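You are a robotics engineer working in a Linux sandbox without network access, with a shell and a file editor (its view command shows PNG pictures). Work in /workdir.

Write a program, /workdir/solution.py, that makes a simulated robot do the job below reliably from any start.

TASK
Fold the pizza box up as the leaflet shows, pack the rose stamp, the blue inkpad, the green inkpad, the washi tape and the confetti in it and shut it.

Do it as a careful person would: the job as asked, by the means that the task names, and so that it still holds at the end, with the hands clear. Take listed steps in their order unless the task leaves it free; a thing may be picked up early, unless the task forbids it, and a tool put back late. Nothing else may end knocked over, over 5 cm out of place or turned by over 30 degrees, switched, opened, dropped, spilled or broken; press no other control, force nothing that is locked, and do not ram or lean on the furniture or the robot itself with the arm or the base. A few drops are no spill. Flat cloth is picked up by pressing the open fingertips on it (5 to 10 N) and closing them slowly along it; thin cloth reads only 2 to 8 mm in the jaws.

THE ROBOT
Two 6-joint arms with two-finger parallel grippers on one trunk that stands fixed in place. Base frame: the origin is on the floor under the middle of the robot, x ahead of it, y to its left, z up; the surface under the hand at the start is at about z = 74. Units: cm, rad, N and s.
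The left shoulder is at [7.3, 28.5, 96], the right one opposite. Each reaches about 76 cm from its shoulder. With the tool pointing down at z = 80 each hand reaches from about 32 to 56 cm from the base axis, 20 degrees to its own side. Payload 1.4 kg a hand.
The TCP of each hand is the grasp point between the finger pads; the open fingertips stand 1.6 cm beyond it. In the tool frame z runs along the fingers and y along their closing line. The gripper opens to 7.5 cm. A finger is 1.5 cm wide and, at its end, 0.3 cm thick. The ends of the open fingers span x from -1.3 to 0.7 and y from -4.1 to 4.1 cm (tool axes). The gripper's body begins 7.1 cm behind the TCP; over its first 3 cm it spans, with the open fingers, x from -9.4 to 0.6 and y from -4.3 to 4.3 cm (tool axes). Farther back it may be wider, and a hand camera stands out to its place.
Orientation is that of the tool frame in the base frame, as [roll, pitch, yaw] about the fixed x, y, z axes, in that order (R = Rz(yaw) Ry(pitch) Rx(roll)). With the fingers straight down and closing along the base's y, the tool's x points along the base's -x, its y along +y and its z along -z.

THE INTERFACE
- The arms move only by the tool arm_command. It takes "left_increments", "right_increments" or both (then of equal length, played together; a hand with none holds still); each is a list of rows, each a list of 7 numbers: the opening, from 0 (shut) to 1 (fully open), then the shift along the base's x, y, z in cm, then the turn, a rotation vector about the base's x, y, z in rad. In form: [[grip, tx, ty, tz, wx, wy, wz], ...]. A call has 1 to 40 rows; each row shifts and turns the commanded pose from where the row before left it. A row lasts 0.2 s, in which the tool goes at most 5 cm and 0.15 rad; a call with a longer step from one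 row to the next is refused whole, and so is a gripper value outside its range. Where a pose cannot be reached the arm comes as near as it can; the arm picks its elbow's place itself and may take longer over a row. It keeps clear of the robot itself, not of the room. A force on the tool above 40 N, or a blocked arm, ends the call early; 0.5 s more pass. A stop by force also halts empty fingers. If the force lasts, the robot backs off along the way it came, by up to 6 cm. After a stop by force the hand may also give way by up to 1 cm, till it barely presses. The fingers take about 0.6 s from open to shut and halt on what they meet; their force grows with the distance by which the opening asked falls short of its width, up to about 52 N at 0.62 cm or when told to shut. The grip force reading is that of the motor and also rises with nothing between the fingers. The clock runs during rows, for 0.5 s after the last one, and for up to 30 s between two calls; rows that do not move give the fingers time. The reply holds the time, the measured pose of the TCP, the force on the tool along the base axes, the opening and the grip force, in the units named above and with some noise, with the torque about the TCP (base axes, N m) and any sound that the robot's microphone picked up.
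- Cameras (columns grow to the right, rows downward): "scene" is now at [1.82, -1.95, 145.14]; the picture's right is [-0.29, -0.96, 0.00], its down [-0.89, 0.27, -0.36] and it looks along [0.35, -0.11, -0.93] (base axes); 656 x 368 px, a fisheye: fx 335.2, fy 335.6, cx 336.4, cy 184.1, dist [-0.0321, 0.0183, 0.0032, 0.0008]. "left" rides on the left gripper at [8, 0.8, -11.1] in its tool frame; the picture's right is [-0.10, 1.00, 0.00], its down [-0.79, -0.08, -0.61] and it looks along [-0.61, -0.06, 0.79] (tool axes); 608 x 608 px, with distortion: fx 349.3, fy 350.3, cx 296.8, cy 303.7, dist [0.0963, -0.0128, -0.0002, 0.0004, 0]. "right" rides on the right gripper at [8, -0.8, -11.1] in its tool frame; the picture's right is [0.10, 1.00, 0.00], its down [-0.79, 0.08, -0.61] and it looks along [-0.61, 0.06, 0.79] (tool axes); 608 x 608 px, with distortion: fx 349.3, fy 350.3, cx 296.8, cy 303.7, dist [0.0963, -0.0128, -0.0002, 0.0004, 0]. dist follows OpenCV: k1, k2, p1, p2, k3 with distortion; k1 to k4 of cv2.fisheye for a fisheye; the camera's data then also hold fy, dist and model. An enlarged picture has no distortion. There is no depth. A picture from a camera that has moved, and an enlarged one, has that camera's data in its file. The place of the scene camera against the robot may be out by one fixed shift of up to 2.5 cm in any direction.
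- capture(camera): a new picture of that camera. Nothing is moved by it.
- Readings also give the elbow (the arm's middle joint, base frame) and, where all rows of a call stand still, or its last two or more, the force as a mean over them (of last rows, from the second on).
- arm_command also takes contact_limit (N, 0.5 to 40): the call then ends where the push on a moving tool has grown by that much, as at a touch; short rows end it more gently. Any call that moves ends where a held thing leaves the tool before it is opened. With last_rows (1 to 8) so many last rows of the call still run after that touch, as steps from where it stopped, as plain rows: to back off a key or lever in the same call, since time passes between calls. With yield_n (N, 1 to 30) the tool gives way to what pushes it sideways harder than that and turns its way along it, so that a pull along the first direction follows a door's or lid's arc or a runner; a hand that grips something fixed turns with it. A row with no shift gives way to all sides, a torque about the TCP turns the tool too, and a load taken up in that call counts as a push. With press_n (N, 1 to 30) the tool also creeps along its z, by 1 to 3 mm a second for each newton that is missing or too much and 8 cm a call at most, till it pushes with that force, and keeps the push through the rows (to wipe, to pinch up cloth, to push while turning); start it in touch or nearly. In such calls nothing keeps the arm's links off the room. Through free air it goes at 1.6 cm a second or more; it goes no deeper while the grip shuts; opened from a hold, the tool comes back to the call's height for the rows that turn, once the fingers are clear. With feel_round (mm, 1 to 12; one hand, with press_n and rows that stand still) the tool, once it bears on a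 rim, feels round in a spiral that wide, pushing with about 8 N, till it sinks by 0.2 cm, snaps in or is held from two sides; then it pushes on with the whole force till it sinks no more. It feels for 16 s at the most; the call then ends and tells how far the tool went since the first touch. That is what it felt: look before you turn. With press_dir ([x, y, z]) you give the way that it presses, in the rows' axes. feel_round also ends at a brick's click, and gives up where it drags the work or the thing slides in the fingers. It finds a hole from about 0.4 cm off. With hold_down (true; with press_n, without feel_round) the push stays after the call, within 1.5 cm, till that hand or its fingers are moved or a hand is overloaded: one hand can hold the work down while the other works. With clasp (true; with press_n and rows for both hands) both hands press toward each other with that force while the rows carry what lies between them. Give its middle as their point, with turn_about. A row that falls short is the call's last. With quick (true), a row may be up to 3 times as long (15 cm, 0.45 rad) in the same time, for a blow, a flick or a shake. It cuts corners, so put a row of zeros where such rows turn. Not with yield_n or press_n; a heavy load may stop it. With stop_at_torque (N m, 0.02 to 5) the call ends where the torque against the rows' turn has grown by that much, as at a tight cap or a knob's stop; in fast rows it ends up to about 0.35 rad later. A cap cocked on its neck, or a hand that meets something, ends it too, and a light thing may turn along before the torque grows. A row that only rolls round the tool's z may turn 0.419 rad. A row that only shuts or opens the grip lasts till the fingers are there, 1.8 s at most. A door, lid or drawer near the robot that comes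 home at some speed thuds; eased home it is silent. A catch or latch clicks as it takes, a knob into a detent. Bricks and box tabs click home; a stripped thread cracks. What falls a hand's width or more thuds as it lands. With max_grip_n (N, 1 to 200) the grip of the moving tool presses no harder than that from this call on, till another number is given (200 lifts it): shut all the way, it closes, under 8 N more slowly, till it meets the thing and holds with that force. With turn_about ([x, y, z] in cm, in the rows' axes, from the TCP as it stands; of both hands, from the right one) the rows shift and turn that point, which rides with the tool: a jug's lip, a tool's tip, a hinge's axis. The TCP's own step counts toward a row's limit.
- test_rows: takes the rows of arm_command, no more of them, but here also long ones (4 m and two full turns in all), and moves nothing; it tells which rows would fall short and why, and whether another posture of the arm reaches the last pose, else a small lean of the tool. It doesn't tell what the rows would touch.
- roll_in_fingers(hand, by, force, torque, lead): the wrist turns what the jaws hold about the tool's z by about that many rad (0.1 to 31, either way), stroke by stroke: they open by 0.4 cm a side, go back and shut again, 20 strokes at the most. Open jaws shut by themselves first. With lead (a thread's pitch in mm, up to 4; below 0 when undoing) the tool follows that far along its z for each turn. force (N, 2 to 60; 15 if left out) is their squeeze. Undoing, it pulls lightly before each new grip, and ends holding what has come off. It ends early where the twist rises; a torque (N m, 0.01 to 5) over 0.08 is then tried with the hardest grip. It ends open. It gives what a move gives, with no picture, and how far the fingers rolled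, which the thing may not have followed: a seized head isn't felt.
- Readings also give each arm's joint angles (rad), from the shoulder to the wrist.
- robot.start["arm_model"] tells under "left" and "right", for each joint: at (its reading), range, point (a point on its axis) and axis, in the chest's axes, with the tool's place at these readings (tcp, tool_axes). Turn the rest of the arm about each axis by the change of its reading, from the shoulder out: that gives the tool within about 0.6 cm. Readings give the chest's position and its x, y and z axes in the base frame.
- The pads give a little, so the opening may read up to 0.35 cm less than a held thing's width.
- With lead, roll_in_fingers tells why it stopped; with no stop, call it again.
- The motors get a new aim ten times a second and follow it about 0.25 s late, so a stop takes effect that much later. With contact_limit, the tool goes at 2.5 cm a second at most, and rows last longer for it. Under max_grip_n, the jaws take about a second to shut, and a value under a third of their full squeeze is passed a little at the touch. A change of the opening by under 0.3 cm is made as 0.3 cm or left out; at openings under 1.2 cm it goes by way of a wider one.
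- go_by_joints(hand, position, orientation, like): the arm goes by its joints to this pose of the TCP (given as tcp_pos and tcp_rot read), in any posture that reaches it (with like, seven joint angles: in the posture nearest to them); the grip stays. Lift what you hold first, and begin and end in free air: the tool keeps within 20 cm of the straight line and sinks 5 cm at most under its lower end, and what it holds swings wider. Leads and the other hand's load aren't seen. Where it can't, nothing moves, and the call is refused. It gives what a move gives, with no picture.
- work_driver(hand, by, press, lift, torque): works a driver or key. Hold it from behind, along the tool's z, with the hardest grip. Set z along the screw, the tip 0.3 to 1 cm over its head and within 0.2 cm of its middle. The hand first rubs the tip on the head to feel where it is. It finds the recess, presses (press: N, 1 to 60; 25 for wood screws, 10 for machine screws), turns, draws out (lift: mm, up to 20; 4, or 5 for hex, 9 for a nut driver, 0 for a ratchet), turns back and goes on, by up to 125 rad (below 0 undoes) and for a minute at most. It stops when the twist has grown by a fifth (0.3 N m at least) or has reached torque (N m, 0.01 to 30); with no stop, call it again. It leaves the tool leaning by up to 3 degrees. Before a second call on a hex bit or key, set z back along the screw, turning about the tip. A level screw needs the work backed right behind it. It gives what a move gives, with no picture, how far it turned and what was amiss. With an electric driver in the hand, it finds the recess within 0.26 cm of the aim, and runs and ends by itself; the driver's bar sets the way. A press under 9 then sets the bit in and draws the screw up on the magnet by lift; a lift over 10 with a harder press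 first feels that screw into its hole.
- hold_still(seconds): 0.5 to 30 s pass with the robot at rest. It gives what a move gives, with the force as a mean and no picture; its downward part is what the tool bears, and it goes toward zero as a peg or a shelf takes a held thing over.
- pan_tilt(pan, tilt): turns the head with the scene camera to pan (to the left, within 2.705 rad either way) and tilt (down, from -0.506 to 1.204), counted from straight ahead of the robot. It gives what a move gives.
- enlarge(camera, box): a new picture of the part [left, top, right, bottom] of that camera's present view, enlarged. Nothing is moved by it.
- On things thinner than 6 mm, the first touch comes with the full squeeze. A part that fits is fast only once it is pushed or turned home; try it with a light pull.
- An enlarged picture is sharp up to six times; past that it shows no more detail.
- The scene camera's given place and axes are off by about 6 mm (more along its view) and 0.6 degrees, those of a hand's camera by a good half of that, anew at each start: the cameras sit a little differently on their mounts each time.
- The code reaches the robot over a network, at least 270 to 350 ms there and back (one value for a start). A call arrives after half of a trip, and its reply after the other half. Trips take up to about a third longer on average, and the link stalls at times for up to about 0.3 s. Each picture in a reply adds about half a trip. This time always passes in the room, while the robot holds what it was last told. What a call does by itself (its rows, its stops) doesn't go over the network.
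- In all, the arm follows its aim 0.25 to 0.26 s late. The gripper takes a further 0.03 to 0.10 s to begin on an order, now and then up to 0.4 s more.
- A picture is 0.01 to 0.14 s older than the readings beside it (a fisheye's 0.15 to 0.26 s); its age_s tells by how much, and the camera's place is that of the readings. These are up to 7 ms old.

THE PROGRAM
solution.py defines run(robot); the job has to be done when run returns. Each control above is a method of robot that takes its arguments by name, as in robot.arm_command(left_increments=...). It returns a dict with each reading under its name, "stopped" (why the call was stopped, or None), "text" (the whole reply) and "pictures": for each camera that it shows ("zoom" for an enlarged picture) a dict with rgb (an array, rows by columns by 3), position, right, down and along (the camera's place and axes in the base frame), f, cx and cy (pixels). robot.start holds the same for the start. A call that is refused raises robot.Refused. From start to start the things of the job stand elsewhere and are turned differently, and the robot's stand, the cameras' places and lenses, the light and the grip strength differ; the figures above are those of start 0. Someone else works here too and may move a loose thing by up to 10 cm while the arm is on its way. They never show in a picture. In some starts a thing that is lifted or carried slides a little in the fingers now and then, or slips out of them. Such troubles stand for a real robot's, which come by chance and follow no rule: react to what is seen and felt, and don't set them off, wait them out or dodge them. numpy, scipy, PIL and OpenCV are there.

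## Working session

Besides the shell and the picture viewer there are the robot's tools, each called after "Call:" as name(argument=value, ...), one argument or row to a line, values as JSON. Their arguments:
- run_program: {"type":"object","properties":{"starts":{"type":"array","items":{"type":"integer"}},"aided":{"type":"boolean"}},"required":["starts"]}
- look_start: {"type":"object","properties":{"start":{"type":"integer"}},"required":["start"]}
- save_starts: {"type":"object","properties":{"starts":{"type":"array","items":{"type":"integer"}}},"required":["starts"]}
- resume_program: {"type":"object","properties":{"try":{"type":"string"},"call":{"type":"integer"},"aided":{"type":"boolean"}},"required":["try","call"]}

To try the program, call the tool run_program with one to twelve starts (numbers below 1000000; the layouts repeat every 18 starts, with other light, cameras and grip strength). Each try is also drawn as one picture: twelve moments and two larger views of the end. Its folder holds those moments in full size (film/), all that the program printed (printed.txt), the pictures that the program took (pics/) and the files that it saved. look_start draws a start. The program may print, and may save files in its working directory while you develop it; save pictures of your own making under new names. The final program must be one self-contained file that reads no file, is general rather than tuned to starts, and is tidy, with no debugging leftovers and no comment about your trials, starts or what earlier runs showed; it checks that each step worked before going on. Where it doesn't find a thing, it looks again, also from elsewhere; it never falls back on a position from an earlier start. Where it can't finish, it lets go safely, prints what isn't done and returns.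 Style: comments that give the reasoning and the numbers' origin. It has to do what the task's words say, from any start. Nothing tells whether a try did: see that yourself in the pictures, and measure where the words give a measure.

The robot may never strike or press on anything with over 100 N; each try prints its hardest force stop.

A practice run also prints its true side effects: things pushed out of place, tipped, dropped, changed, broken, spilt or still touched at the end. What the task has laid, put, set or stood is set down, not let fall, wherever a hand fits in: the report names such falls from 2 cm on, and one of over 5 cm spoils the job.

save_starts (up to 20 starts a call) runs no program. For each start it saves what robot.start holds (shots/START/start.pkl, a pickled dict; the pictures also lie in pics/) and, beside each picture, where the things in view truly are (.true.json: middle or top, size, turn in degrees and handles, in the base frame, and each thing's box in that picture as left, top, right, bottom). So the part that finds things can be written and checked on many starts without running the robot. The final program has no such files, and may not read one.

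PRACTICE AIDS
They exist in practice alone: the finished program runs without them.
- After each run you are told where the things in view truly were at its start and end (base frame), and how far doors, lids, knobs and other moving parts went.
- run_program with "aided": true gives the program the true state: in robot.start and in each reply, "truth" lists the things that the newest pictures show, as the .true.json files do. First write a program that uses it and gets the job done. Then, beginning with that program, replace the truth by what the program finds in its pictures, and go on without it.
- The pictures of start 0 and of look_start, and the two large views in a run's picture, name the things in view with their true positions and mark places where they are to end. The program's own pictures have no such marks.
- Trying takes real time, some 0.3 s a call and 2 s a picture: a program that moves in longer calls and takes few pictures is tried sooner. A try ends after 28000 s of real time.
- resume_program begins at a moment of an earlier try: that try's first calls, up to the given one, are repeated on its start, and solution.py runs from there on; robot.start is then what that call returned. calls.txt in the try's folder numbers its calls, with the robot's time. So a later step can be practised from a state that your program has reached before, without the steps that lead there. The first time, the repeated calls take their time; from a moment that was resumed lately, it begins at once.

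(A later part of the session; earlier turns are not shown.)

View /workdir/w/m.png

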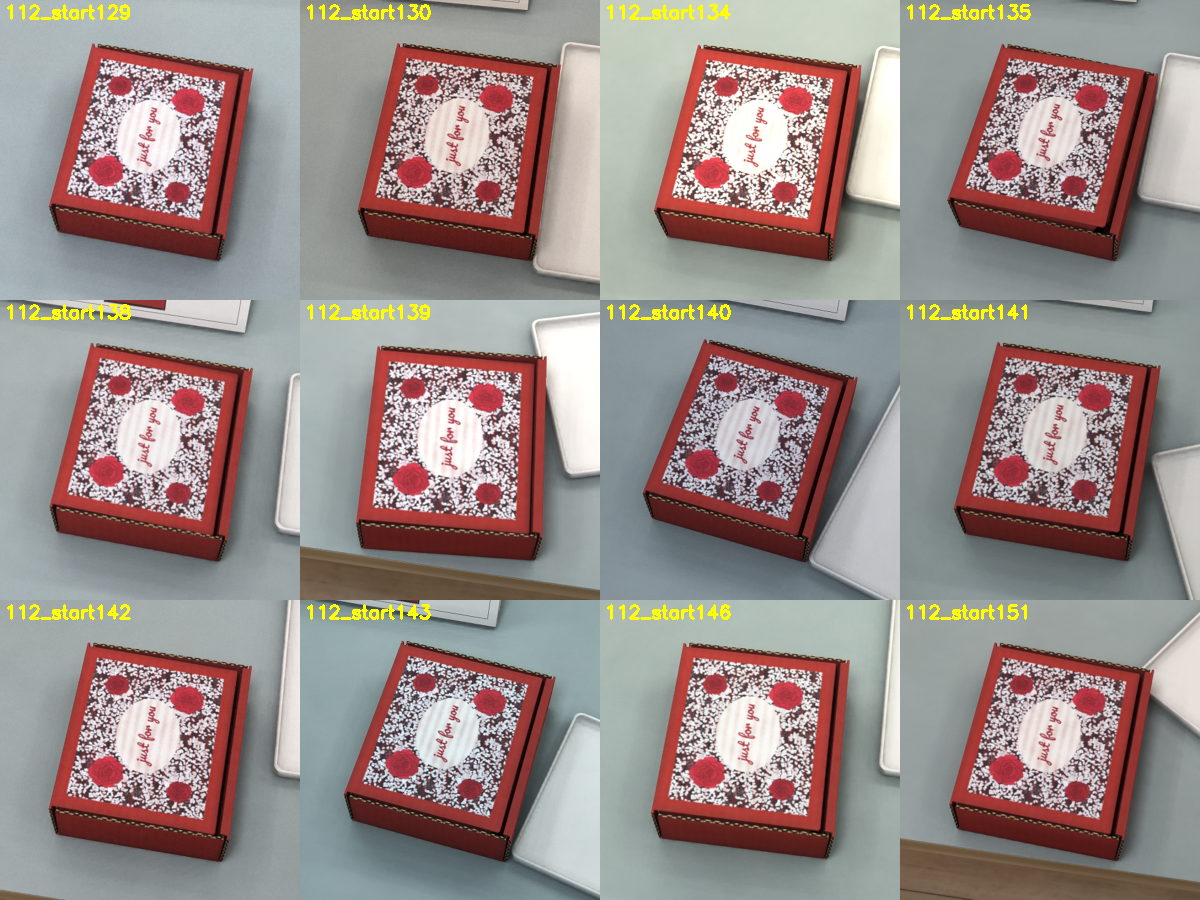

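View /workdir/runs/112_start130/film.png

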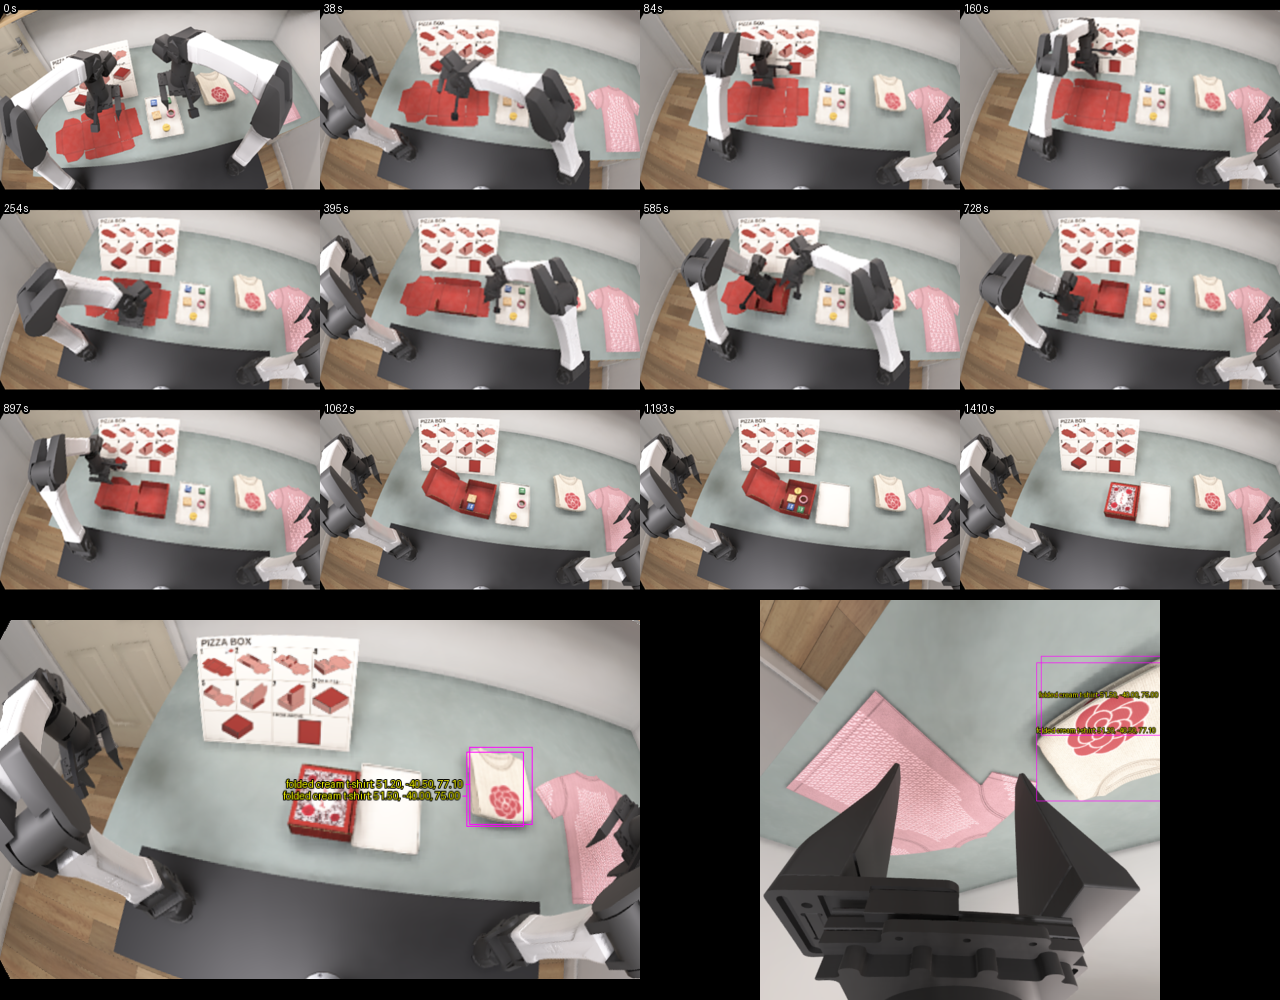

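```bash
cd /workdir; cat src/j_lid.py src/l_run.py; tail -75 runs/112_start130/calls.txt | cut -c1-150
```

```text
# ---------------------------------------------------------------- the lid

def on_lid(wall, lid, far, off=0.0):
    """In the back's section: a point this far along the lid, with the back wall and the lid at these angles."""
    return along_panels((5.14, wall), (far, lid), off=off)


def on_flap(wall, lid, flap, far, off=0.0):
    return along_panels((5.14, wall), (13.2, lid), (far, flap), off=off)


class Closer(Folder):
    """Raises the back wall and shuts the lid."""

    NEAR_GOODS = (38.5, 6)  # the right hand reaches all over the box's bottom only up to y = 12

    # Back wall, lid and the hand's tilt, up and half way down again. The flap is folded upright at
    # first; then the hand lags behind it, which keeps it clear of the other one.
    LID_WAY = ((2, 0, 5), (12, 3, 8), (28, 5, 14), (45, 6, 20), (65, 6, 25), (85, 6, 28), (65, 6, 20), (45, 6, 10))

    def at_back(self, lean=15):
        """The back's section for the left hand, whose camera is on the robot's side and which leans that way."""
        return Section(self.belief.place, "back", -1, lean)

    def raise_back(self):
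        """Carry the lid up by its flap till the back wall stands; let go, it sinks back half way.

        The lid is kept taut, or its own crease would fold instead; and the tray would rather tip
        up than let the crease break, so the right hand pins its bottom."""
        def carry(lean, wall, lid, tilt, far=2.8, gap=0.0):
            point = on_flap(wall, lid, 90 + tilt - wall - lid, far) + gap / 2 * face(90 + tilt)
            pull = 0 if gap else 1.5
            return self.at_back(lean).jaws(tilt, gap, inner=point, on_inner=pull * ray(wall + lid))

        def strokes(cut, _):
            return [carry(cut.lean, *stage) for stage in self.LID_WAY[:6]]

        pinned = self.pin("right", [(0, 0), (0, 2), (-2, 0)], (-90, -110), 15, [carry(30, *self.LID_WAY[5])])
        styles = [(-1, lean, 0.0, tilt) for tilt in (-25, -15) for lean in (20, 30, 10, 38)]
        cut, depth, _ = self.take_edge("flap", strokes, styles, [pinned])
        self.note("raise", LAST_EASE[0])
        for name, angle in (("back", 35), ("lid", 8), ("flap", 48)):
            self.belief.expect(name, angle, 15)
        self.move("left", *[carry(cut.lean, *stage, cut.width - depth) for stage in self.LID_WAY[:6]], step=2, hold=1)
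        self.note("lid up", np.array(self.reply["left_contact_force"]))
        self.move("left", *[carry(cut.lean, *stage, cut.width - depth) for stage in self.LID_WAY[6:]], step=2)
        self.move("left", carry(cut.lean, *self.LID_WAY[-1], 3, 4.5), hold=2)
        self.move("left", carry(cut.lean, *self.LID_WAY[-1], 8, 4.5))
        self.belief.loosen(0.5, 2)
        self.park("left")
        self.take_off("right", pinned)

    def fold_back(self):
        """Raise the back wall. The flap and the wings are creased first, while the table still backs
        the lid; the flap before the wings, for the hand that lifts it would flatten them.

        The wings enter between the side walls by themselves once they stand at 85 degrees. The
        flap is raised only so far that the jaws can take it."""
        for tries in tries_until(lambda: self.belief.angle("back") > 20, 6, "the back wall doesn't come up"):
            self.crease("flap", 15 if tries else 18)
            for name in ("wingL", "wingR"):
                self.crease(name, 83 if tries else 87, 163)
            self.settle(*self.NEAR_GOODS)
            if self.belief.angle("flap") > 14:
                self.attempt(self.raise_back)

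    def carry(self, name, goal):
        """The left hand would run into a lid that has been folded over, so then the right one takes the front wall."""
        def pose(cut, gap, height=3.2):
            return cut.jaws(0, gap, inner=(0.3 + gap / 2, height))

        def strokes(cut):
            return [pose(cut, 4), *(pose(cut.at(place), 0) for place in np.linspace(self.belief.place, goal, 4))]

        if self.belief.angle("lid") < 22:
            return super().carry(name, goal)
        cut, = self.approach("right", "front", strokes, self.styles())
        opened, *way = strokes(cut)
        self.move("right", opened, step=1.5, hold=1)
        self.belief.loosen(3, 10)
        # Squeezed hard or lifted, the inner wall would creep up out of its slots.
        if not 0.5 < self.grip("right", 0, 6, hold=8) < 1.0:
            raise Trouble("the jaws missed the front wall")
        self.move("right", *[held._replace(force=-1.5 * UP) for held in way], way[-1], step=1.5, hold=1)
        self.belief.put_box(goal)
        self.move("right", pose(cut.at(goal), 4), hold=3)
        self.move("right", pose(cut.at(goal), 4, 9))

    def hold_front(self):
        """The right hand, lying low, sets one finger on the front wall and the other against it.

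        A push on the upright lid would tip the box about its front edge. Only an inward push
        on that wall's top resists it, and the downward one keeps the box from sliding off.
        Gives the poses by which the hand leaves again."""
        def pose(cut, finger, push=(0, 0)):
            return cut.jaws(-62, 1.7, inner=np.array(finger), on_inner=push)

        top = np.array([0.45, 5.33])
        styles = [(1, lean) for lean in (0, 12, -12, 24)]
        cut, = self.approach("right", "front", lambda cut: [pose(cut, top)], styles, 3)
        self.move("right", pose(cut, top + (-0.5, 0.9)), pose(cut, top + (0.1, 0.6)), step=1)
        self.move("right", pose(cut, top, (0, -5)), step=0.4, hold=2)
        finger = cut.fingers(self.pose("right"), 1.7)[0]
        self.note("held", finger, self.reply["right_contact_force"])
        if np.abs(finger - top).max() > 0.9:
            raise Trouble("the finger missed the front wall's top")
        self.move("right", pose(cut, finger, (4, -12)), step=0.4, hold=2)
        self.note("held", cut.fingers(self.pose("right"), 1.7)[0], self.reply["right_contact_force"])
        return [pose(cut, finger + off) for off in ((0, 0), (-1, 0.8), (-5, 2))]

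    def behind_lid(self, wall, lid, stand_off=0.3):
        """The upper finger is at the lid's outside. Under a low lid there is room only for the shut,
        nearly level jaws; as it rises they open. They push at its far end, which takes least force,
        till it leans over the box."""
        tilt, lean, gap, far = (np.interp(wall + lid, (20, 35, 50, 70, 110, 125), values) for values in (
            (-84, -76, -66, -59, -52, -50), (42, 33, 24, 17, 15, 15), (0, 0, 2, WIDE, WIDE, WIDE),
            (12, 11.8, 11.5, 11.2, 10.3, 6.0)))
        return self.at_back(lean).jaws(tilt, gap, inner=on_lid(wall, lid, far, -stand_off))

    def behind_wall(self, wall, stand_off=0.3):
        """The shut fingers are at the back wall's outside, just under the lid."""
        return self.at_back().jaws(-58, 0, inner=along_panels((4.2, wall), off=-stand_off))

    def on_top(self, lid, force=1.5, behind=0.0, backing=0.0):
        """The upper finger presses on the lid, and the lower one backs the back wall with some force. That
        one comes down at some distance behind the wall, or it would land on the hinge."""
        return self.at_back().span(
            on_lid(90, lid, 6.4 - 1.2 * behind, -0.3), (-0.04 - behind, 3.9),
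            on_inner=force * face(90 + min(lid, 90)), on_outer=(backing, 0))

    def swing_lid(self):
        """While the right hand holds the box, the left one pushes the lid up from behind, and over
        till it bears down on the box and so holds that by itself."""
        way_out = self.hold_front()
        holding = self.pose("right").tip
        wall, lid = self.belief.angle("back"), self.belief.angle("lid")
        if lid < 22 or wall < 40:
            ready = self.behind_lid(wall, lid, 1.5)
            way = [self.behind_lid(max(w, wall), max(a, lid))
                   for w, a in ((35, 0), (47, 3), (64, 6), (80, 10), (90, 20), (90, 35))]
        else:  # pushed on, a lid that has been folded before would put its wings down on the ears
            ready = self.behind_wall(wall, 1.5)
            way = [self.behind_wall(max(w, wall)) for w in (60, 75, 88)]
            way += [self.at_back().jaws(-60, gap, outer=(-0.7, 5.3)) for gap in (0, WIDE)]
        way += [self.on_top(50, 1, 1.1), self.on_top(57, 1, 0.8), self.on_top(61)]
        self.travel("left", ready._replace(tip=ready.tip - 5 * ready.R[:, 2]))
        self.move("left", ready, step=2)
        for count, pose in enumerate(way):
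            self.move("left", pose, step=1.7)
            self.note("swing", self.at_back().fingers(self.pose("left"), self.gap["left"]), self.reply["left_contact_force"])
            if np.linalg.norm(self.pose("right").tip - holding) > 0.8:
                self.move("left", *way[count::-1], ready, step=1.7)
                self.move("right", *way_out, step=2)
                raise Trouble("the box gives way under the hand that holds it")
        self.move("right", *way_out, step=2)

    def at_front(self, x, z, push=0.0):
        """The right hand's shut fingers, at this point of the front's section."""
        return Section(self.belief.place, "front").jaws(-48, 0, inner=np.array([x, z]), on_inner=(push, 0))

    # Where the lid and flap may be while the left hand holds them. At first they trail it by up to 15 degrees.
    TRAILING, AJAR, TUCKED = {"lid": 47, "flap": 43}, {"lid": 60, "flap": 48}, {"lid": 85, "flap": 92}

    def hold_ajar(self, lag, *states):
        """Bring the lid to 60 degrees, as the right hand sees it; beyond 69 the flap's edge no longer
        passes over the front wall. Gives the degrees by which the lid trails the soft left arm.

        The lower finger is brought up against the wall, lest the box slide once it has been seen."""
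        belief = self.belief
        for _ in range(4):
            self.play({"left": self.track("left", [self.on_top(60 + lag, backing=2)], 1),
                       "right": self.track("right", [self.at_front(-5.5, 13.5)], 3)}, hold=2)
            self.trim("right")
            belief.expect("back", 89, 2)
            belief.loosen(0.3, 1)
            if not self.in_any_of(states, lambda: self.see("right", 0.38)):  # the edges inside lie in the dark
                raise Trouble("the right hand doesn't see the lid")
            short = 60 - belief.angle("lid")
            self.note("watch", lag, [self.belief.angle(n) for n in ("back", "lid", "flap")], self.belief.place, Section(belief.place, "back").fingers(self.pose("left"), self.gap["left"]))
            if short < -15:  # it stays down by itself, so the flap is in
                break
            lag = np.clip(lag + short, -8, 25)
            if abs(short) < 3:
                break
        return lag

    def bend_flap(self, lag, more):
        """Bend the flap in with the right hand while the left one backs the box. To clear the front
        wall takes 95 degrees; it is bent only some 10 farther, or it would lose its spring."""
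        wall, lid, flap = (self.belief.angle(name) for name in ("back", "lid", "flap"))

        def guide(lid, flap, push, stand_off=0.35):
            x, z = on_flap(wall, lid, flap, 3.2, -stand_off)
            return self.at_front(14.12 - x, z, push)

        self.move("right", guide(lid, flap - 8, 0, 3), guide(lid, flap, 0, 1.2), guide(lid, 62, 0.4), step=1.5)
        self.play({"left": self.track("left", [self.on_top(59 + lag, backing=2.2)], 0.3),
                   "right": self.track("right", [guide(lid + 2, 85, 1.4), guide(64, 103, 2, 0.35 - more)], 0.7)},
                  hold=1)
        self.note("guide", Section(self.belief.place, "front").fingers(self.pose("right"), 0)[0])

    def lower_lid(self, lag, more):
        """Lower the lid while the right hand keeps the flap's edge behind the front wall."""
        for lid, x, z, push in ((64, 1.7, 7.5, 2.2), (69, 1.6, 6.9, 2.2), (76, 1.4, 6.4, 2.2), (82, 0.65, 6.2, 1)):
            self.play({"left": self.track("left", [self.on_top(lid + lag, backing=push)], 0.5),
                       "right": self.track("right", [self.at_front(x + more, z, push)], 0.5)}, hold=1)
            self.note("tuck", lid, Section(self.belief.place, "front").fingers(self.pose("right"), 0)[0], self.at_back().fingers(self.pose("left"), self.gap["left"]))
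        self.move("right", self.at_front(-2, 6.5), self.at_front(-7, 9), step=2)

    def flap_sticks_out(self):
        """Whether the head sees card 1.1 cm ahead of both the foot and the top of the front wall, as it does
        of a flap that missed. Tucking may shove the box by as much, so it is fitted to the same picture first."""
        def is_card(height):
            points = [in_box(self.belief.place, u, -8.2, height) for u in np.arange(-2, 5, 0.5)]
            x, y = np.clip(view.project(points), 0, view.size - 1).astype(int).T
            self.note("red", height, np.median(redness(view.rgb[y, x].astype(float))))
            return np.median(redness(view.rgb[y, x].astype(float))) > 0.3

        view = self.close_up(self.belief.shape().points())
        self.belief.loosen(0.7, 1.5)
        self.in_any_of([self.TUCKED], lambda: self.belief.see(view, "scene", self.posture, 0.7))
        self.note("flap fit", self.belief.fit, self.belief.place, self.belief.angles[4:7])
        return is_card(0) and is_card(5.2)

    def press_lid(self):
        """Press the lid down till it is level with the walls. False if it stays 1.4 cm or more
        higher under the finger, as it does with the flap's edge caught on the front wall."""
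        for force in (0.5, 2, 3.5, 5, 7):
            self.move("left", self.on_top(88, force), step=0.5, hold=2)
            high = self.at_back().fingers(self.pose("left"), self.gap["left"])[0][1] - 5.3
            self.note("pressed", force, high)
            if high < 0.25 or (force > 1 and high > 1.4):
                break
        return high < 1.4

    def shut_lid(self):
        """The flap must not be creased to a right angle, for only its spring against the inner wall
        keeps the lid down. It would land on the front wall, so it is tucked in on the way."""
        lid = self.belief.angle("back") + self.belief.angle("lid") - 90
        self.belief.loosen(0.7, 2)
        if lid < 66:
            self.swing_lid()
            states = [self.TRAILING, self.AJAR]
        else:
            self.hover("left", lambda: raised(self.on_top(lid, 0, 1), 6))
            self.move("left", self.on_top(lid, 0, 1), self.on_top(lid), step=1)
            self.travel("right", self.at_front(-7, 9))
            states = [self.AJAR, self.TUCKED]
        lag = 0.0
        for more in (0.1, 0.35, 0.6, 0.6):  # cm by which the finger pushes the flap farther each time
            lag, states = self.hold_ajar(lag, *states), [self.AJAR, self.TUCKED]
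            if self.belief.angle("lid") < 75:
                self.bend_flap(lag, more)
                self.lower_lid(lag, more)
                if self.flap_sticks_out():
                    continue
            if self.press_lid():
                break
        down, plane = self.on_top(90, 0), self.at_back().plane
        self.move("left", *[down._replace(tip=down.tip + way @ plane)
                            for way in np.array([(-0.7, 2), (-0.7, 6), (-6, 12)])], step=2)

    # Back wall, lid and flap: shut, and as they spring back from one stage or another of the shutting.
    LID_STATES = ((88, 92, 92), (87, 75, 92), (50, 47, 55), (50, 25, 43), (45, 3, 43), (28, 0, 43))

    def is_shut(self):
        """Look at the box, whose lid may have come to rest in any way. Shut, the back wall's and the
        lid's angles add up to 180 degrees; 6 less leave the lid's front edge 1.4 cm high."""
        self.inspect(*[dict(zip(("back", "lid", "flap"), state)) for state in self.LID_STATES])
        self.note("lid is", self.belief.angles[4:7])
        return self.belief.angle("back") + self.belief.angle("lid") > 174 and not self.flap_sticks_out()




# ---------------------------------------------------------------- the job

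class Job(Packer):
    """The steps in the leaflet's order. Each does what is still missing, so it can be begun anew."""

    def find_blank(self):
        self.survey(swing=180)
        self.get_bearings()
        self.survey()

    def fold_sides(self):
        """The side walls need stand at 78 degrees only; the front wall's lock draws them upright."""
        for name in self.sides_by_reach(self.belief.place[0]):
            self.crease(name, 78)

    def fold_ears(self):
        for name in ("earBL", "earBR", "earFL", "earFR"):
            self.fold_ear(name)

    def shut(self):
        """Shut the lid; where that fails, see first that the goods still lie as they should."""
        for _ in range(5):
            try:
                self.shut_lid()
            except Trouble as trouble:
                self.recover(trouble)
            if self.is_shut():
                return
            if self.belief.angle("back") < 75:
                self.pack()
                self.settle(*self.NEAR_GOODS)
        raise GiveUp("the lid doesn't stay shut")

    def see_through(self, step):
        """Do a step; after a trouble that it can't mend by itself, look at everything anew and begin it again."""
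        self.shy = 0.0
        for tries in range(4):
            try:
                if tries:
                    self.survey()
                return step()
            except (Trouble, self.robot.Refused) as trouble:
                self.recover(trouble)
        raise GiveUp("the trouble keeps coming back")

    def retire(self):
        self.let_go()
        try:
            self.park(*HANDS)
        except Trouble as trouble:
            print(f"while taking the hands away: {trouble}")


def run(robot):
    job = Job(robot)
    steps = {"finding the box": job.find_blank, "the side walls": job.fold_sides, "the ears": job.fold_ears,
             "the front wall": job.fold_front, "the wings, flap and back wall": job.fold_back,
             "packing": job.pack, "shutting the lid": job.shut}
    for count, step in enumerate(steps.values()):
        try:
            job.see_through(step)
        except GiveUp as reason:
            job.retire()
            print(f"{reason}; not done: {', '.join(list(steps)[count:])}")
            return
    print("the box is folded, packed and shut")
660 1270.0 s enlarge
661 1271.5 s enlarge
662 1275.2 s arm_command
663 1275.5 s capture
664 1278.2 s arm_command
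665 1281.7 s arm_command
666 1283.7 s arm_command
667 1284.0 s capture
668 1284.8 s capture
669 1288.3 s arm_command
670 1289.9 s arm_command
671 1292.7 s arm_command
672 1296.3 s arm_command
673 1296.6 s enlarge
674 1297.7 s enlarge
675 1298.8 s enlarge
676 1300.2 s enlarge
677 1301.8 s enlarge
678 1303.5 s enlarge
679 1305.2 s enlarge
680 1309.5 s arm_command
681 1309.7 s capture
682 1313.0 s arm_command
683 1316.4 s arm_command
684 1318.4 s arm_command
685 1318.7 s capture
686 1319.6 s capture
687 1323.0 s arm_command
688 1324.6 s arm_command
689 1327.4 s arm_command
690 1331.0 s arm_command
691 1331.3 s enlarge
692 1332.4 s enlarge
693 1333.5 s enlarge
694 1334.6 s enlarge
695 1336.1 s enlarge
696 1337.8 s enlarge
697 1339.4 s enlarge
698 1343.2 s arm_command
699 1343.5 s capture
700 1346.2 s arm_command
701 1349.6 s arm_command
702 1351.8 s arm_command
703 1352.1 s capture
704 1353.0 s capture
705 1356.3 s arm_command
706 1357.9 s arm_command
707 1360.8 s arm_command
708 1364.4 s arm_command
709 1364.7 s enlarge
710 1365.8 s enlarge
711 1366.9 s enlarge
712 1368.3 s enlarge
713 1370.0 s enlarge
714 1371.6 s enlarge
715 1373.2 s enlarge
716 1377.6 s arm_command
717 1377.8 s capture
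718 1381.2 s arm_command
719 1384.6 s arm_command
720 1386.8 s arm_command
721 1387.0 s capture
722 1387.9 s capture
723 1391.4 s arm_command
724 1393.0 s arm_command
725 1395.8 s arm_command
726 1399.5 s arm_command
727 1399.8 s enlarge
728 1400.8 s enlarge
729 1402.0 s enlarge
730 1403.2 s enlarge
731 1404.8 s enlarge
732 1406.4 s enlarge
733 1408.0 s enlarge
734 1409.5 s arm_command
```

```bash
cd /workdir; cat lib.py; cat src/f_eyes.py; ls runs/112_start130/pics | grep zoom.png | sort -n | tail -12
```

```text
import glob as _g
for _p in sorted(_g.glob('/workdir/src/*.py'))+['/workdir/devlib.py']: exec(compile(open(_p).read(),_p,'exec'))
fm=_f
def resee(f,prep=None,share=.55):
    import os
    d=pickle.load(open(f,'rb')); st=pickle.load(open(os.path.dirname(f)+'/start.pkl','rb'))
    b=Belief({h:Chain(st,h) for h in HANDS}); b.x,b.P,b.angles,b.doubt,b.last_posture=d['prior']
    v=View.__new__(View); v.__dict__=dict(d['view']); v.rgb=cv2.imdecode(d['png'],1); v.hidden=np.zeros(v.rgb.shape[:2],np.uint8); v.p,v.R=d['raw']
    if prep: prep(b,d)
    t=time.process_time(); ok=b.see(v,d['camera'],{h:Posture(*q) for h,q in d['post'].items()},share); t=time.process_time()-t
    return ok,b,v,d,{k:round(b.angle(k)-a,1) for k,a in d['angles'].items() if abs(b.angle(k)-a)>2.5},t
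# ---------------------------------------------------------------- looking

class Eyes(Arms):
    """Takes pictures and keeps the belief in step with them."""

    HEAD_POSES = ((0.15, 1.1), (0.4, 1.05), (-0.15, 1.15))  # pan and tilt; the first shows the whole work

    def __init__(self, robot):
        super().__init__(robot)
        self.fingers_seen = dict.fromkeys(HANDS, 0)
        self.table = None
        self.head = None  # the head's camera, as a view of the whole table

    def things(self):
        return np.vstack([self.belief.shape().points(), self.clutter])

    def travel(self, hand, pose, squeeze=None):
        self.play({hand: self.route(hand, pose, self.things())}, squeeze=squeeze)

    def park(self, *hands):
        self.play({hand: self.route(hand, self.parking(hand), self.things()) for hand in hands}, squeeze=40)

    def picture(self, camera):
        view = View(self.robot.capture(camera=camera)["pictures"][camera])
        if camera in HANDS and self.fingers_seen[camera] < 3 and self.posture[camera].gap > 7:
            self.fingers_seen[camera] += self.belief.see_fingers(view, camera, self.posture[camera])
        return view

    def close_up(self, points):
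        """An enlarged picture of these points from the head's camera."""
        pixels = self.head.project(points)
        low, high = np.maximum(pixels.min(0) - 15, 0), np.minimum(pixels.max(0) + 15, self.head.size - 1)
        if (high - low).min() < 20:
            raise Trouble("that lies outside the head camera's view")
        return View(self.robot.enlarge(camera="scene", box=[int(x) for x in (*low, *high)])["pictures"]["zoom"])

    def overview(self):
        """The whole table from the head."""
        self.head = self.picture("scene")
        self.belief.camera(self.head, "scene", self.posture)
        return self.head

    def see_from_head(self, share=0.55):
        return self.belief.see(self.close_up(self.belief.shape().points()), "scene", self.posture, share)

    def find_box(self, swing, share):
        """Search the whole table for the box, turned by up to so many degrees from what is believed."""
        belief = self.belief
        yaws = (belief.place[2] + np.radians(np.arange(-swing, swing + 1, 5)) + math.pi) % (2 * math.pi) - math.pi
        belief.put_box(search_box(self.overview(), belief.angles, yaws))
        return self.see_from_head(share)

    def in_any_of(self, states, fit):
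        """Fit the box with its creases as believed, or else near the angles of each of these states.
        The best fit is kept; False if there is none."""
        belief = self.belief
        before, fits = belief.memory(), []
        for state in states or [{}]:
            for name, angle in state.items():
                belief.expect(name, angle, 9)
            if fit():
                fits.append((belief.score, belief.memory()))
            belief.recall(before)
        if fits:
            belief.recall(max(fits, key=lambda found: found[0])[1])
        return bool(fits)

    def map_table(self):
        self.table = Table(self.overview(), self.belief.shape())
        self.clutter = self.table.points

    def survey(self, *states, swing=50):
        """With the arms out of the way, find the box and map what else is on the table."""
        self.park(*HANDS)
        for pan, tilt in self.HEAD_POSES:
            self.read(self.robot.pan_tilt(pan=pan, tilt=tilt))
            self.read(self.robot.hold_still(seconds=0.5))
            if self.in_any_of(states, lambda: self.find_box(swing, 0.65 if states else 0.55)):
                return self.map_table()
            self.belief.relax(np.maximum(2 * self.belief.doubt, 3), folded=-90)
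            swing = 180
        raise GiveUp("the box can't be found")

    def inspect(self, *states):
        """Take the arms away and look at the whole box, whose creases creep and whose place may have changed."""
        self.park(*HANDS)
        self.belief.relax(5)
        if not self.in_any_of(states, lambda: self.see_from_head(0.7)):
            self.survey(*states)

    def see(self, hand, share=0.55):
        """Fit the box to a picture from a hand at rest; if it isn't where it was, search near there."""
        view = self.picture(hand)
        p, R = view.p, view.R
        for doubt in (2, 6):
            self.belief.relax(doubt)
            if self.belief.see(view, hand, self.posture, share):
                return True
            view.p, view.R = p, R
            self.belief.loosen(2, 6)
        return False

    def look(self, hand, share=0.55):
        self.trim(hand)
        if not self.see(hand, share):
            raise Trouble(f"the {hand} hand doesn't see the box where it should be")

    def look_round(self, hand, roll):
        """Hold a hand over the box with its camera turned so many degrees from the arm's side."""
        middle = np.array([*self.belief.place[:2], TABLE])
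        outward = unit((middle - self.chains[hand].points[0]) * (1, 1, 0))
        camera = turn(math.radians(roll) * UP) @ -outward

        def pose(back, lean):
            return Pose(middle - back * outward + 3 * camera + 12 * UP,
                        axes(sin(lean) * outward - cos(lean) * UP, camera), OPEN)

        options = [(back, lean) for back in (0, 5, 10, 15) for lean in (0, 20, 35)]
        self.travel(hand, pose(*self.choose(hand, options, lambda o: [pose(*o)], self.belief.shape().points(), 0.2)))

    def get_bearings(self):
        """Each hand looks at the blank from a few sides, which shows most of its arm's errors."""
        for hand, rolls in (("left", (0, 70, -70)), ("right", (0, 50, -50))):
            seen = 0
            for roll in rolls:
                self.look_round(hand, roll)
                self.trim(hand)
                seen += self.see(hand)
            self.park(hand)
            if seen < 2:
                raise Trouble(f"the {hand} hand doesn't see the blank")


767_zoom.png
768_zoom.png
769_zoom.png
770_zoom.png
771_zoom.png
784_zoom.png
785_zoom.png
786_zoom.png
787_zoom.png
788_zoom.png
789_zoom.png
790_zoom.png
```

```bash
cd /workdir; cat src/d_belief.py; cat devlib.py; cat runs/112_start130/pics/790_zoom.json; ls runs/112_start130/pics | sort -n | tail -40 | tr '\n' ' '
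```

```text
# ---------------------------------------------------------------- what is where

class Belief:
    """The box's place and angles, and the errors of the arms and cameras, as one Kalman filter.

    The readings are degrees off, and differently so in each posture. But a picture of the box
    tells where the hand is against the box, which is what a fold needs. So each joint gets an
    error of five terms (constant, linear, square, sag, and one that holds only near the posture
    of the last picture), and each picture corrects these along with the box."""

    MIDDLE = np.array([0.0, 0.8, 1.3, 0.8, 1.57, 0.0])  # a usual working posture
    SAG = np.radians([0.03, 0.03, 0.03, 0.6, 0.6, 0.6])  # rad a N m
    LOCAL = np.radians([0.25, 0.2, 0.3, 0.4, 0.4, 0.4])
    PLACE, SCENE = np.arange(3), np.arange(3, 9)
    JOINTS = {"left": np.arange(9, 39).reshape(6, 5), "right": np.arange(45, 75).reshape(6, 5)}
    MOUNT = {"left": np.arange(39, 45), "right": np.arange(75, 81)}

    def __init__(self, chains):
        self.chains = chains
        self.x = np.zeros(81)
        spread = np.zeros(81)
        spread[self.SCENE] = [1.5] * 3 + [0.012] * 3  # the stated errors of the cameras
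        for hand in HANDS:
            spread[self.JOINTS[hand]] = np.c_[np.full(6, 0.04), np.full(6, 0.02), np.full(6, 0.005),
                                              self.SAG, self.LOCAL]
            spread[self.MOUNT[hand]] = [0.3] * 3 + [0.007] * 3
            self.x[self.JOINTS[hand][:, 3]] = self.SAG
        self.P = np.diag(spread**2)
        self.put_box((40, 15, 0))  # a mere seed; the box is searched for all over the table
        self.last_posture = {hand: self.MIDDLE for hand in HANDS}
        self.angles, self.doubt = np.zeros(len(NAMES)), np.full(len(NAMES), 0.3)
        self.fixed = np.zeros(len(NAMES), bool)
        self.score = 0.0  # of the last fit to a picture

    @property
    def place(self):
        return self.x[self.PLACE]

    def shape(self):
        return Shape(self.place, self.angles)

    def memory(self):
        return [part.copy() for part in (self.x, self.P, self.angles, self.doubt)]

    def recall(self, memory):
        self.x, self.P, self.angles, self.doubt = (part.copy() for part in memory)

    def angle(self, name):
        return self.angles[INDEX[name]]

    def expect(self, name, angle, doubt):
        self.angles[INDEX[name]], self.doubt[INDEX[name]] = angle, doubt

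    def fix(self, angles):
        """These creases are locked at these angles from now on."""
        for name, angle in angles.items():
            self.expect(name, angle, 0.3)
            self.fixed[INDEX[name]] = True

    def relax(self, doubt, folded=3):
        """No loose crease that has been folded so far is known to better than this; they creep."""
        self.doubt = np.where((self.angles > folded) & ~self.fixed, np.maximum(self.doubt, doubt), self.doubt)

    def loosen(self, shift, degrees):
        """The box may have slid and turned by about so much."""
        self.P[self.PLACE, self.PLACE] += np.array([shift, shift, math.radians(degrees)]) ** 2

    def terms(self, hand, q):
        off = q - self.MIDDLE
        near = math.exp(-np.sum((q - self.last_posture[hand]) ** 2 * (4, 4, 2, 0.5, 0.5, 0.1)))
        return np.c_[np.ones(6), off, off**2, self.chains[hand].weight(q), np.full(6, near)]

    def joint_error(self, hand, q):
        return dots(self.terms(hand, q), self.x[self.JOINTS[hand]])

    def arm(self, hand, q):
        """Chain.forward for where the arm truly is when it reads q."""
        return self.chains[hand].forward(q + self.joint_error(hand, q))

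    def put_box(self, place):
        """Forget where the box was; it is now about here."""
        self.x[self.PLACE] = place
        self.P[self.PLACE] = self.P[:, self.PLACE] = 0
        self.loosen(1.5, 4)

    def take_in(self, H, surprise, noise):
        """The Kalman step for a measurement that depends on the state by H."""
        gain = self.P @ H.T @ np.linalg.inv(H @ self.P @ H.T + noise**2 * np.eye(len(H)))
        self.x += gain @ surprise
        self.P -= gain @ H @ self.P

    def arrive(self, hand, q):
        """The arm is in a new posture, so the local part of its error has partly faded."""
        near, local = self.terms(hand, q)[0, 4], self.JOINTS[hand][:, 4]
        self.x[local] *= near
        self.P[local] *= near
        self.P[:, local] *= near
        self.P[local, local] += (1.05 - near**2) * self.LOCAL**2
        self.last_posture[hand] = q

    def touch(self, hand, q, point, height):
        """This point of a hand is known to lie at this height."""
        _, _, points, dirs = self.arm(hand, q)
        self.arrive(hand, q)
        H = np.zeros((1, len(self.x)))
        H[0, self.JOINTS[hand]] = np.cross(dirs, point - points)[:, 2:] * self.terms(hand, q)
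        self.take_in(H, [height - point[2]], 0.08)

    def see_fingers(self, view, hand, posture):
        """Find how a hand's camera truly sits from where the open fingers' ends show. False if they don't."""
        tip, R, _, _ = self.chains[hand].forward(posture.q)
        ends = tip + corners((0.5,), (-posture.gap / 2 - 0.22, posture.gap / 2 + 0.22), (0,)) @ R.T
        mount = self.MOUNT[hand]

        def pixels(error):
            return view.project(view.p + (ends - view.p - R @ error[:3]) @ turn(R @ error[3:]))

        guess = pixels(self.x[mount])
        found = [finger_end(view, pixel) for pixel in guess]
        if any(pixel is None for pixel in found) or np.abs(found - guess).max() > 25:
            return False
        H = np.zeros((4, len(self.x)))
        H[:, mount] = np.column_stack([(pixels(self.x[mount] + 1e-3 * e) - guess).ravel() * 1e3 for e in np.eye(6)])
        self.take_in(H, (found - guess).ravel(), 1.0)
        return True

    def camera(self, view, camera, postures):
        """Put a view's camera where it is believed to be and mark what the robot hides in it.

        Returns a function that places the camera for any state, and the matrix by which errors
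        of the state show as a shift and turn of the box in this picture."""
        middle = np.array([*self.place[:2], TABLE])
        H = np.zeros((6, len(self.x)))
        H[[0, 1, 5], self.PLACE] = 1
        if camera == "scene":
            mount, p0, R0, frame = self.SCENE, view.p, view.R, np.eye(3)

            def put(x):
                view.p, view.R = p0 + x[mount[:3]], turn(x[mount[3:]]) @ R0
        else:
            q, chain, joints, mount = postures[camera].q, self.chains[camera], self.JOINTS[camera], self.MOUNT[camera]
            self.arrive(camera, q)
            terms = self.terms(camera, q)
            tip, frame, points, dirs = chain.forward(q)
            p0, R0 = frame.T @ (view.p - tip), frame.T @ view.R
            H[:, joints] = -np.vstack([np.cross(dirs, middle - points).T, dirs.T])[:, :, None] * terms

            def put(x):
                tip, R, _, _ = chain.forward(q + dots(terms, x[joints]))
                view.p, view.R = tip + R @ (p0 + x[mount[:3]]), R @ turn(x[mount[3:]]) @ R0
        put(self.x)
        H[:3, mount[:3]] = -frame
        H[:, mount[3:]] = -np.vstack([np.cross(frame.T, middle - view.p).T, frame])

        for hand, posture in postures.items():
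            tip, R, points, _ = self.arm(hand, posture.q)
            parts = hand_parts(posture.gap)
            for part in parts[:3] if hand == camera else parts:
                view.hide(tip + part @ R.T, 8)
            if hand != camera:
                ball = corners(*[(-3.2, 3.2)] * 3)
                for a, b in zip(points[1:5], points[2:]):
                    view.hide(np.vstack([a + ball, b + ball]), 4)
        return put, H

    def see(self, view, camera, postures, share=0.55):
        """Fit the box to a picture and take that in; not so, and False, unless this share of its edges is found."""
        put, H = self.camera(view, camera, postures)
        edges = Edges(view)
        S = H @ self.P @ H.T
        spread = self.P @ H.T @ np.linalg.inv(S)  # the likeliest change of state for a shift and turn
        prior = np.diag(np.r_[np.zeros(6), self.doubt**-2])
        prior[:6, :6] = np.linalg.inv(S)

        def overlay(z):
            x = self.x + spread @ z[:6]
            put(x)
            return match_shape(Shape(x[self.PLACE], self.angles + z[6:]), view, edges)

        def settle(z, reaches):
            """Gauss-Newton steps in which edges farther off than the reach (cm) count less and less."""
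            for reach in reaches:
                m = overlay(z)
                # Neighbouring points share their errors, so each counts as if good to 2 mm only.
                w = m.weight / (1 + (m.offset**2 + m.unlike**2) / reach**2) ** 2 / max(0.2, reach) ** 2
                told = m.slopes.T @ (w[:, None] * m.slopes)
                z = z + np.linalg.solve(told + prior, m.slopes.T @ (w * m.offset) - prior @ z)
            m = overlay(z)
            weight, found = shared_weights(m), np.exp(-(m.offset**2 + m.unlike**2) / 0.17**2)
            return weight @ (found - 0.35) - z @ prior @ z / 2, z, told, weight @ found, weight.sum()

        def best_of(fits):
            return max(fits, key=lambda fit: fit[0])

        coarse, fine = (1.5, 1.0, 0.7, 0.5, 0.35), (0.3, 0.2, 0.15, 0.12)
        zero = np.zeros(len(prior))
        best = best_of([settle(zero, coarse + fine), settle(zero, (0.5,) + fine)])
        variances, ways = np.linalg.eigh(S[:3, :3])
        if variances[-1] > 4 and best[3] < 0.75 * best[4]:
            # The box may lie beyond the reach, as at a hand's first look; so it is tried at many places.
            shifts = corners((0,), *[(-1.4, -0.7, 0, 0.7, 1.4)] * 2) / np.sqrt(variances) @ ways.T @ S[:3]
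            other = best_of([settle(np.r_[shift, zero[6:]], coarse) for shift in shifts])
            best = best_of([best, settle(other[1], fine)])
        for k in np.argsort(-self.doubt)[:np.sum(self.doubt > 4.5)]:
            # A crease that may be far from its expected angle is tried at many, 8 degrees apart.
            count = int(2.5 * self.doubt[k] / 8)
            starts = np.tile(best[1], (2 * count + 1, 1))
            starts[:, 6 + k] = 8 * np.arange(-count, count + 1)
            other = best_of([settle(z, (0.5, 0.3)) for z in starts if -6 < self.angles[k] + z[6 + k] < 185])
            best = best_of([best, settle(other[1], fine)])
        self.score, z, told, found, expected = best
        self.fit = found, expected  # DEV
        if found < 15 or found < share * expected:
            put(self.x)
            return False
        after = np.linalg.inv(told + prior)
        self.x += spread @ z[:6]
        self.P -= spread @ (S - after[:6, :6]) @ spread.T
        self.angles = self.angles + z[6:]
        self.doubt = np.sqrt(np.diag(after)[6:])
        put(self.x)
        return True


import pickle,time,sys,glob
np.set_printoptions(precision=2,suppress=True,linewidth=200)
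TN={'left side':'sideL','right side':'sideR','left front ear':'earFL','right front ear':'earFR','left back ear':'earBL','right back ear':'earBR','front wall':'front','wall top':'top','inner wall':'inner','back wall':'back','lid':'lid','lid flap':'flap','left lid wing':'wingL','right lid wing':'wingR'}
def truth(r): return {t['name'].replace('pizza box ',''):t for t in r.get('truth',[])}
def tangles(r): return {TN[n]:t['now'] for n,t in truth(r).items() if n in TN}
def tplace(r):
    b=truth(r).get('pizza box'); return None if b is None else np.array([*b['centre'][:2],np.radians(b['yaw'])])
def overlay(view,shape,edges=True):
    im=np.ascontiguousarray(view.rgb[:,:,::-1]).copy(); im[view.hidden>0]//=2
    e=Edges(view)
    if edges: im[e.place[:,1].astype(int),e.place[:,0].astype(int)]=(255,120,0)
    panel,point,across,along,contrast=expected_edges(shape,view)
    for q,c in zip(view.project(point),contrast): cv2.circle(im,tuple((q*16).astype(int).tolist()),26,(0,255,0) if c==1 else (0,255,255) if c>0 else (255,255,255),-1,cv2.LINE_AA,4)
    return im
def sheet(ims,cols=3,size=608,out='w/m.png'):
    ims=[cv2.resize(i,None,fx=size/max(i.shape[:2]),fy=size/max(i.shape[:2]),interpolation=cv2.INTER_AREA) for i in ims]
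    H=max(i.shape[0] for i in ims);W=max(i.shape[1] for i in ims); cols=min(cols,len(ims)); M=np.zeros((-(-len(ims)//cols)*H,cols*W,3),np.uint8)
    for k,i in enumerate(ims): M[k//cols*H:k//cols*H+i.shape[0],k%cols*W:k%cols*W+i.shape[1]]=i
    cv2.imwrite(out,M)
def label(im,t): cv2.putText(im,t,(4,im.shape[0]-8),0,.6,(0,255,255),2); return im
def _f(x):
    if isinstance(x,(float,np.floating)): return f'{x:.2f}'.rstrip('0').rstrip('.')
    if isinstance(x,(np.ndarray,list,tuple)): return '['+' '.join(_f(y) for y in x)+']'
    return str(x)
LAST={}
def _note(s,*what):
    T=tangles(s.reply); LAST.update(T); p=tplace(s.reply)
    print(f"{s.reply['time']:.0f}/{NCALL[0]}",' '.join(_f(w) for w in what),'|',' '.join(f'{k}={a:.0f}' for k,a in LAST.items() if k in FOCUS),'' if p is None else _f(np.round(p*[1,1,57.3],1))+' z'+_f(float(truth(s.reply)['pizza box']['centre'][2])))
FOCUS=set()
Arms.note=_note; LAST_EASE=[0]
_pic=Eyes.picture
def _picture(s,camera):
    rb=s.robot; cap=rb.capture
    class W:
        def capture(_,**k):
            r=cap(**k); s.reply=dict(s.reply,truth=r.get('truth',[])); return r
    s.robot=W()
    try: return _pic(s,camera)
    finally: s.robot=rb
Eyes.picture=_picture
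_cu=Eyes.close_up
def _close_up(s,pts):
    rb=s.robot
    class W:
        def enlarge(_,**k):
            r=rb.enlarge(**k); s.reply=dict(s.reply,truth=r.get('truth',[])); return r
    s.robot=W()
    try: return _cu(s,pts)
    finally: s.robot=rb
Eyes.close_up=_close_up
_see=Belief.see; SEES=[]
def _bsee(b,view,camera,post,*a):
    prior=(b.x.copy(),b.P.copy(),b.angles.copy(),b.doubt.copy(),dict(b.last_posture)); raw=(view.p.copy(),view.R.copy())
    ok=_see(b,view,camera,post,*a); j=JOB[0]; T=tangles(j.reply); p=tplace(j.reply)
    err={k:round(b.angle(k)-a) for k,a in T.items() if abs(b.angle(k)-a)>5}
    n=len(SEES); SEES.append(1)
    if not ok or err or VERBOSE: print(f'   see#{n} {camera} {ok} {_f(np.round([*b.fit,b.score]))}',err or '', '' if p is None else _f(np.round((b.place-p)*[1,1,57.3],1)))
    cv2.imwrite(f'see{n:03d}.jpg',label(overlay(view,b.shape()),f'{n} {camera} {ok}'),[cv2.IMWRITE_JPEG_QUALITY,80])
    pickle.dump(dict(prior=prior,raw=raw,view={k:v for k,v in view.__dict__.items() if k not in('rgb','hidden')},png=cv2.imencode('.png',view.rgb)[1],camera=camera,post={h:tuple(q) for h,q in post.items()},angles=T,place=p),open(f'see{n:03d}.pkl','wb'))
    return ok
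_play=Arms.play
def _dplay(s,tracks,*a,**k):
    try: return _play(s,tracks,*a,**k)
    except Trouble as t:
        import inspect as I
        h=list(tracks)[0]
        print('  STOP in',' < '.join(f'{f.function}:{f.lineno}' for f in I.stack()[1:5]),'rows',len(tracks[h]),'tip',_f(s.pose(h).tip),'z',_f(s.pose(h).R[:,2]),'F',s.reply[h+'_contact_force'],'q',_f(s.posture[h].q),'call',NCALL[0],[l[:200] for l in s.reply['text'].splitlines() if 'reach' in l])
        raise
Arms.play=_dplay
NCALL=[0]
class Counted:
    def __init__(s,rb): s.rb=rb; s.start=rb.start; s.Refused=rb.Refused
    def __getattr__(s,n):
        f=getattr(s.rb,n)
        def g(**k): NCALL[0]+=1; return f(**k)
        return g
JOB=[]; VERBOSE=False
_print=print
def devjob(robot,cls):
    global print
    log=open('log.txt','w',buffering=1)
    def print(*a): _print(*a,file=log)
    Belief.see=_bsee; j=cls(Counted(robot)); JOB.append(j)
    pickle.dump({k:v for k,v in robot.start.items() if k!='pictures'},open('start.pkl','wb')); return j
_inspect=Eyes.inspect
def _dinspect(s,*a):
    _inspect(s,*a); b=s.belief
    pickle.dump(dict(belief=(b.x,b.P,b.angles,b.doubt,b.last_posture),arms=(s.bias,s.aim,s.sent,s.slip,s.gap),heard=s.heard,fixed=b.fixed,extra={k:getattr(s,k) for k in getattr(s,'KEEP',())}),open(f'ck{NCALL[0]}.pkl','wb'))
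Eyes.inspect=_dinspect
def resumed(robot,cls,run,call,see=None):
    robot.start={**pickle.load(open(f'/workdir/runs/{run}/start.pkl','rb')),**robot.start}
    j=devjob(robot,cls); b=j.belief; NCALL[0]=call; j.fingers_seen=dict.fromkeys(HANDS,3)
    if see is None:
        d=pickle.load(open(f'/workdir/runs/{run}/ck{call}.pkl','rb')); b.x,b.P,b.angles,b.doubt,b.last_posture=d['belief']; j.bias,j.aim,j.sent,j.slip,j.gap=d['arms']; j.heard=d['heard']; b.fixed=d.get('fixed',b.fixed)
        for k,v in d['extra'].items(): setattr(j,k,v)
    else: b.x,b.P,b.angles,b.doubt,b.last_posture=pickle.load(open(f'/workdir/runs/{run}/see{see:03d}.pkl','rb'))['prior']
    j.table=Table(j.overview(),b.shape()); j.clutter=j.table.points; j.inspect(); return j
def guarded(f):
    def run(robot):
        import traceback
        try: f(robot)
        except Exception: print(traceback.format_exc())
    return run
def snap(j,name,cam='scene'):
    v=j.close_up(j.belief.shape().points()) if cam=='scene' else j.picture(cam)
    cv2.imwrite(f'snap_{name}.jpg',label(np.ascontiguousarray(v.rgb[:,:,::-1]),name))
{"position": [3.01, 1.15, 145.86], "right": [0.1496, -0.9887, 0.0], "down": [-0.8815, -0.1334, -0.453], "along": [0.4479, 0.0678, -0.8915], "f": 1957.8, "cx": 369.8, "cy": 310.3, "age_s": 0.238}755_left.json 755_left.png 759_right.json 759_right.png 760_right.json 760_right.png 765_zoom.json 765_zoom.png 766_zoom.json 766_zoom.png 767_zoom.json 767_zoom.png 768_zoom.json 768_zoom.png 769_zoom.json 769_zoom.png 770_zoom.json 770_zoom.png 771_zoom.json 771_zoom.png 773_left.json 773_left.png 777_right.json 777_right.png 778_right.json 778_right.png 784_zoom.json 784_zoom.png 785_zoom.json 785_zoom.png 786_zoom.json 786_zoom.png 787_zoom.json 787_zoom.png 788_zoom.json 788_zoom.png 789_zoom.json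 789_zoom.png 790_zoom.json 790_zoom.png 
```

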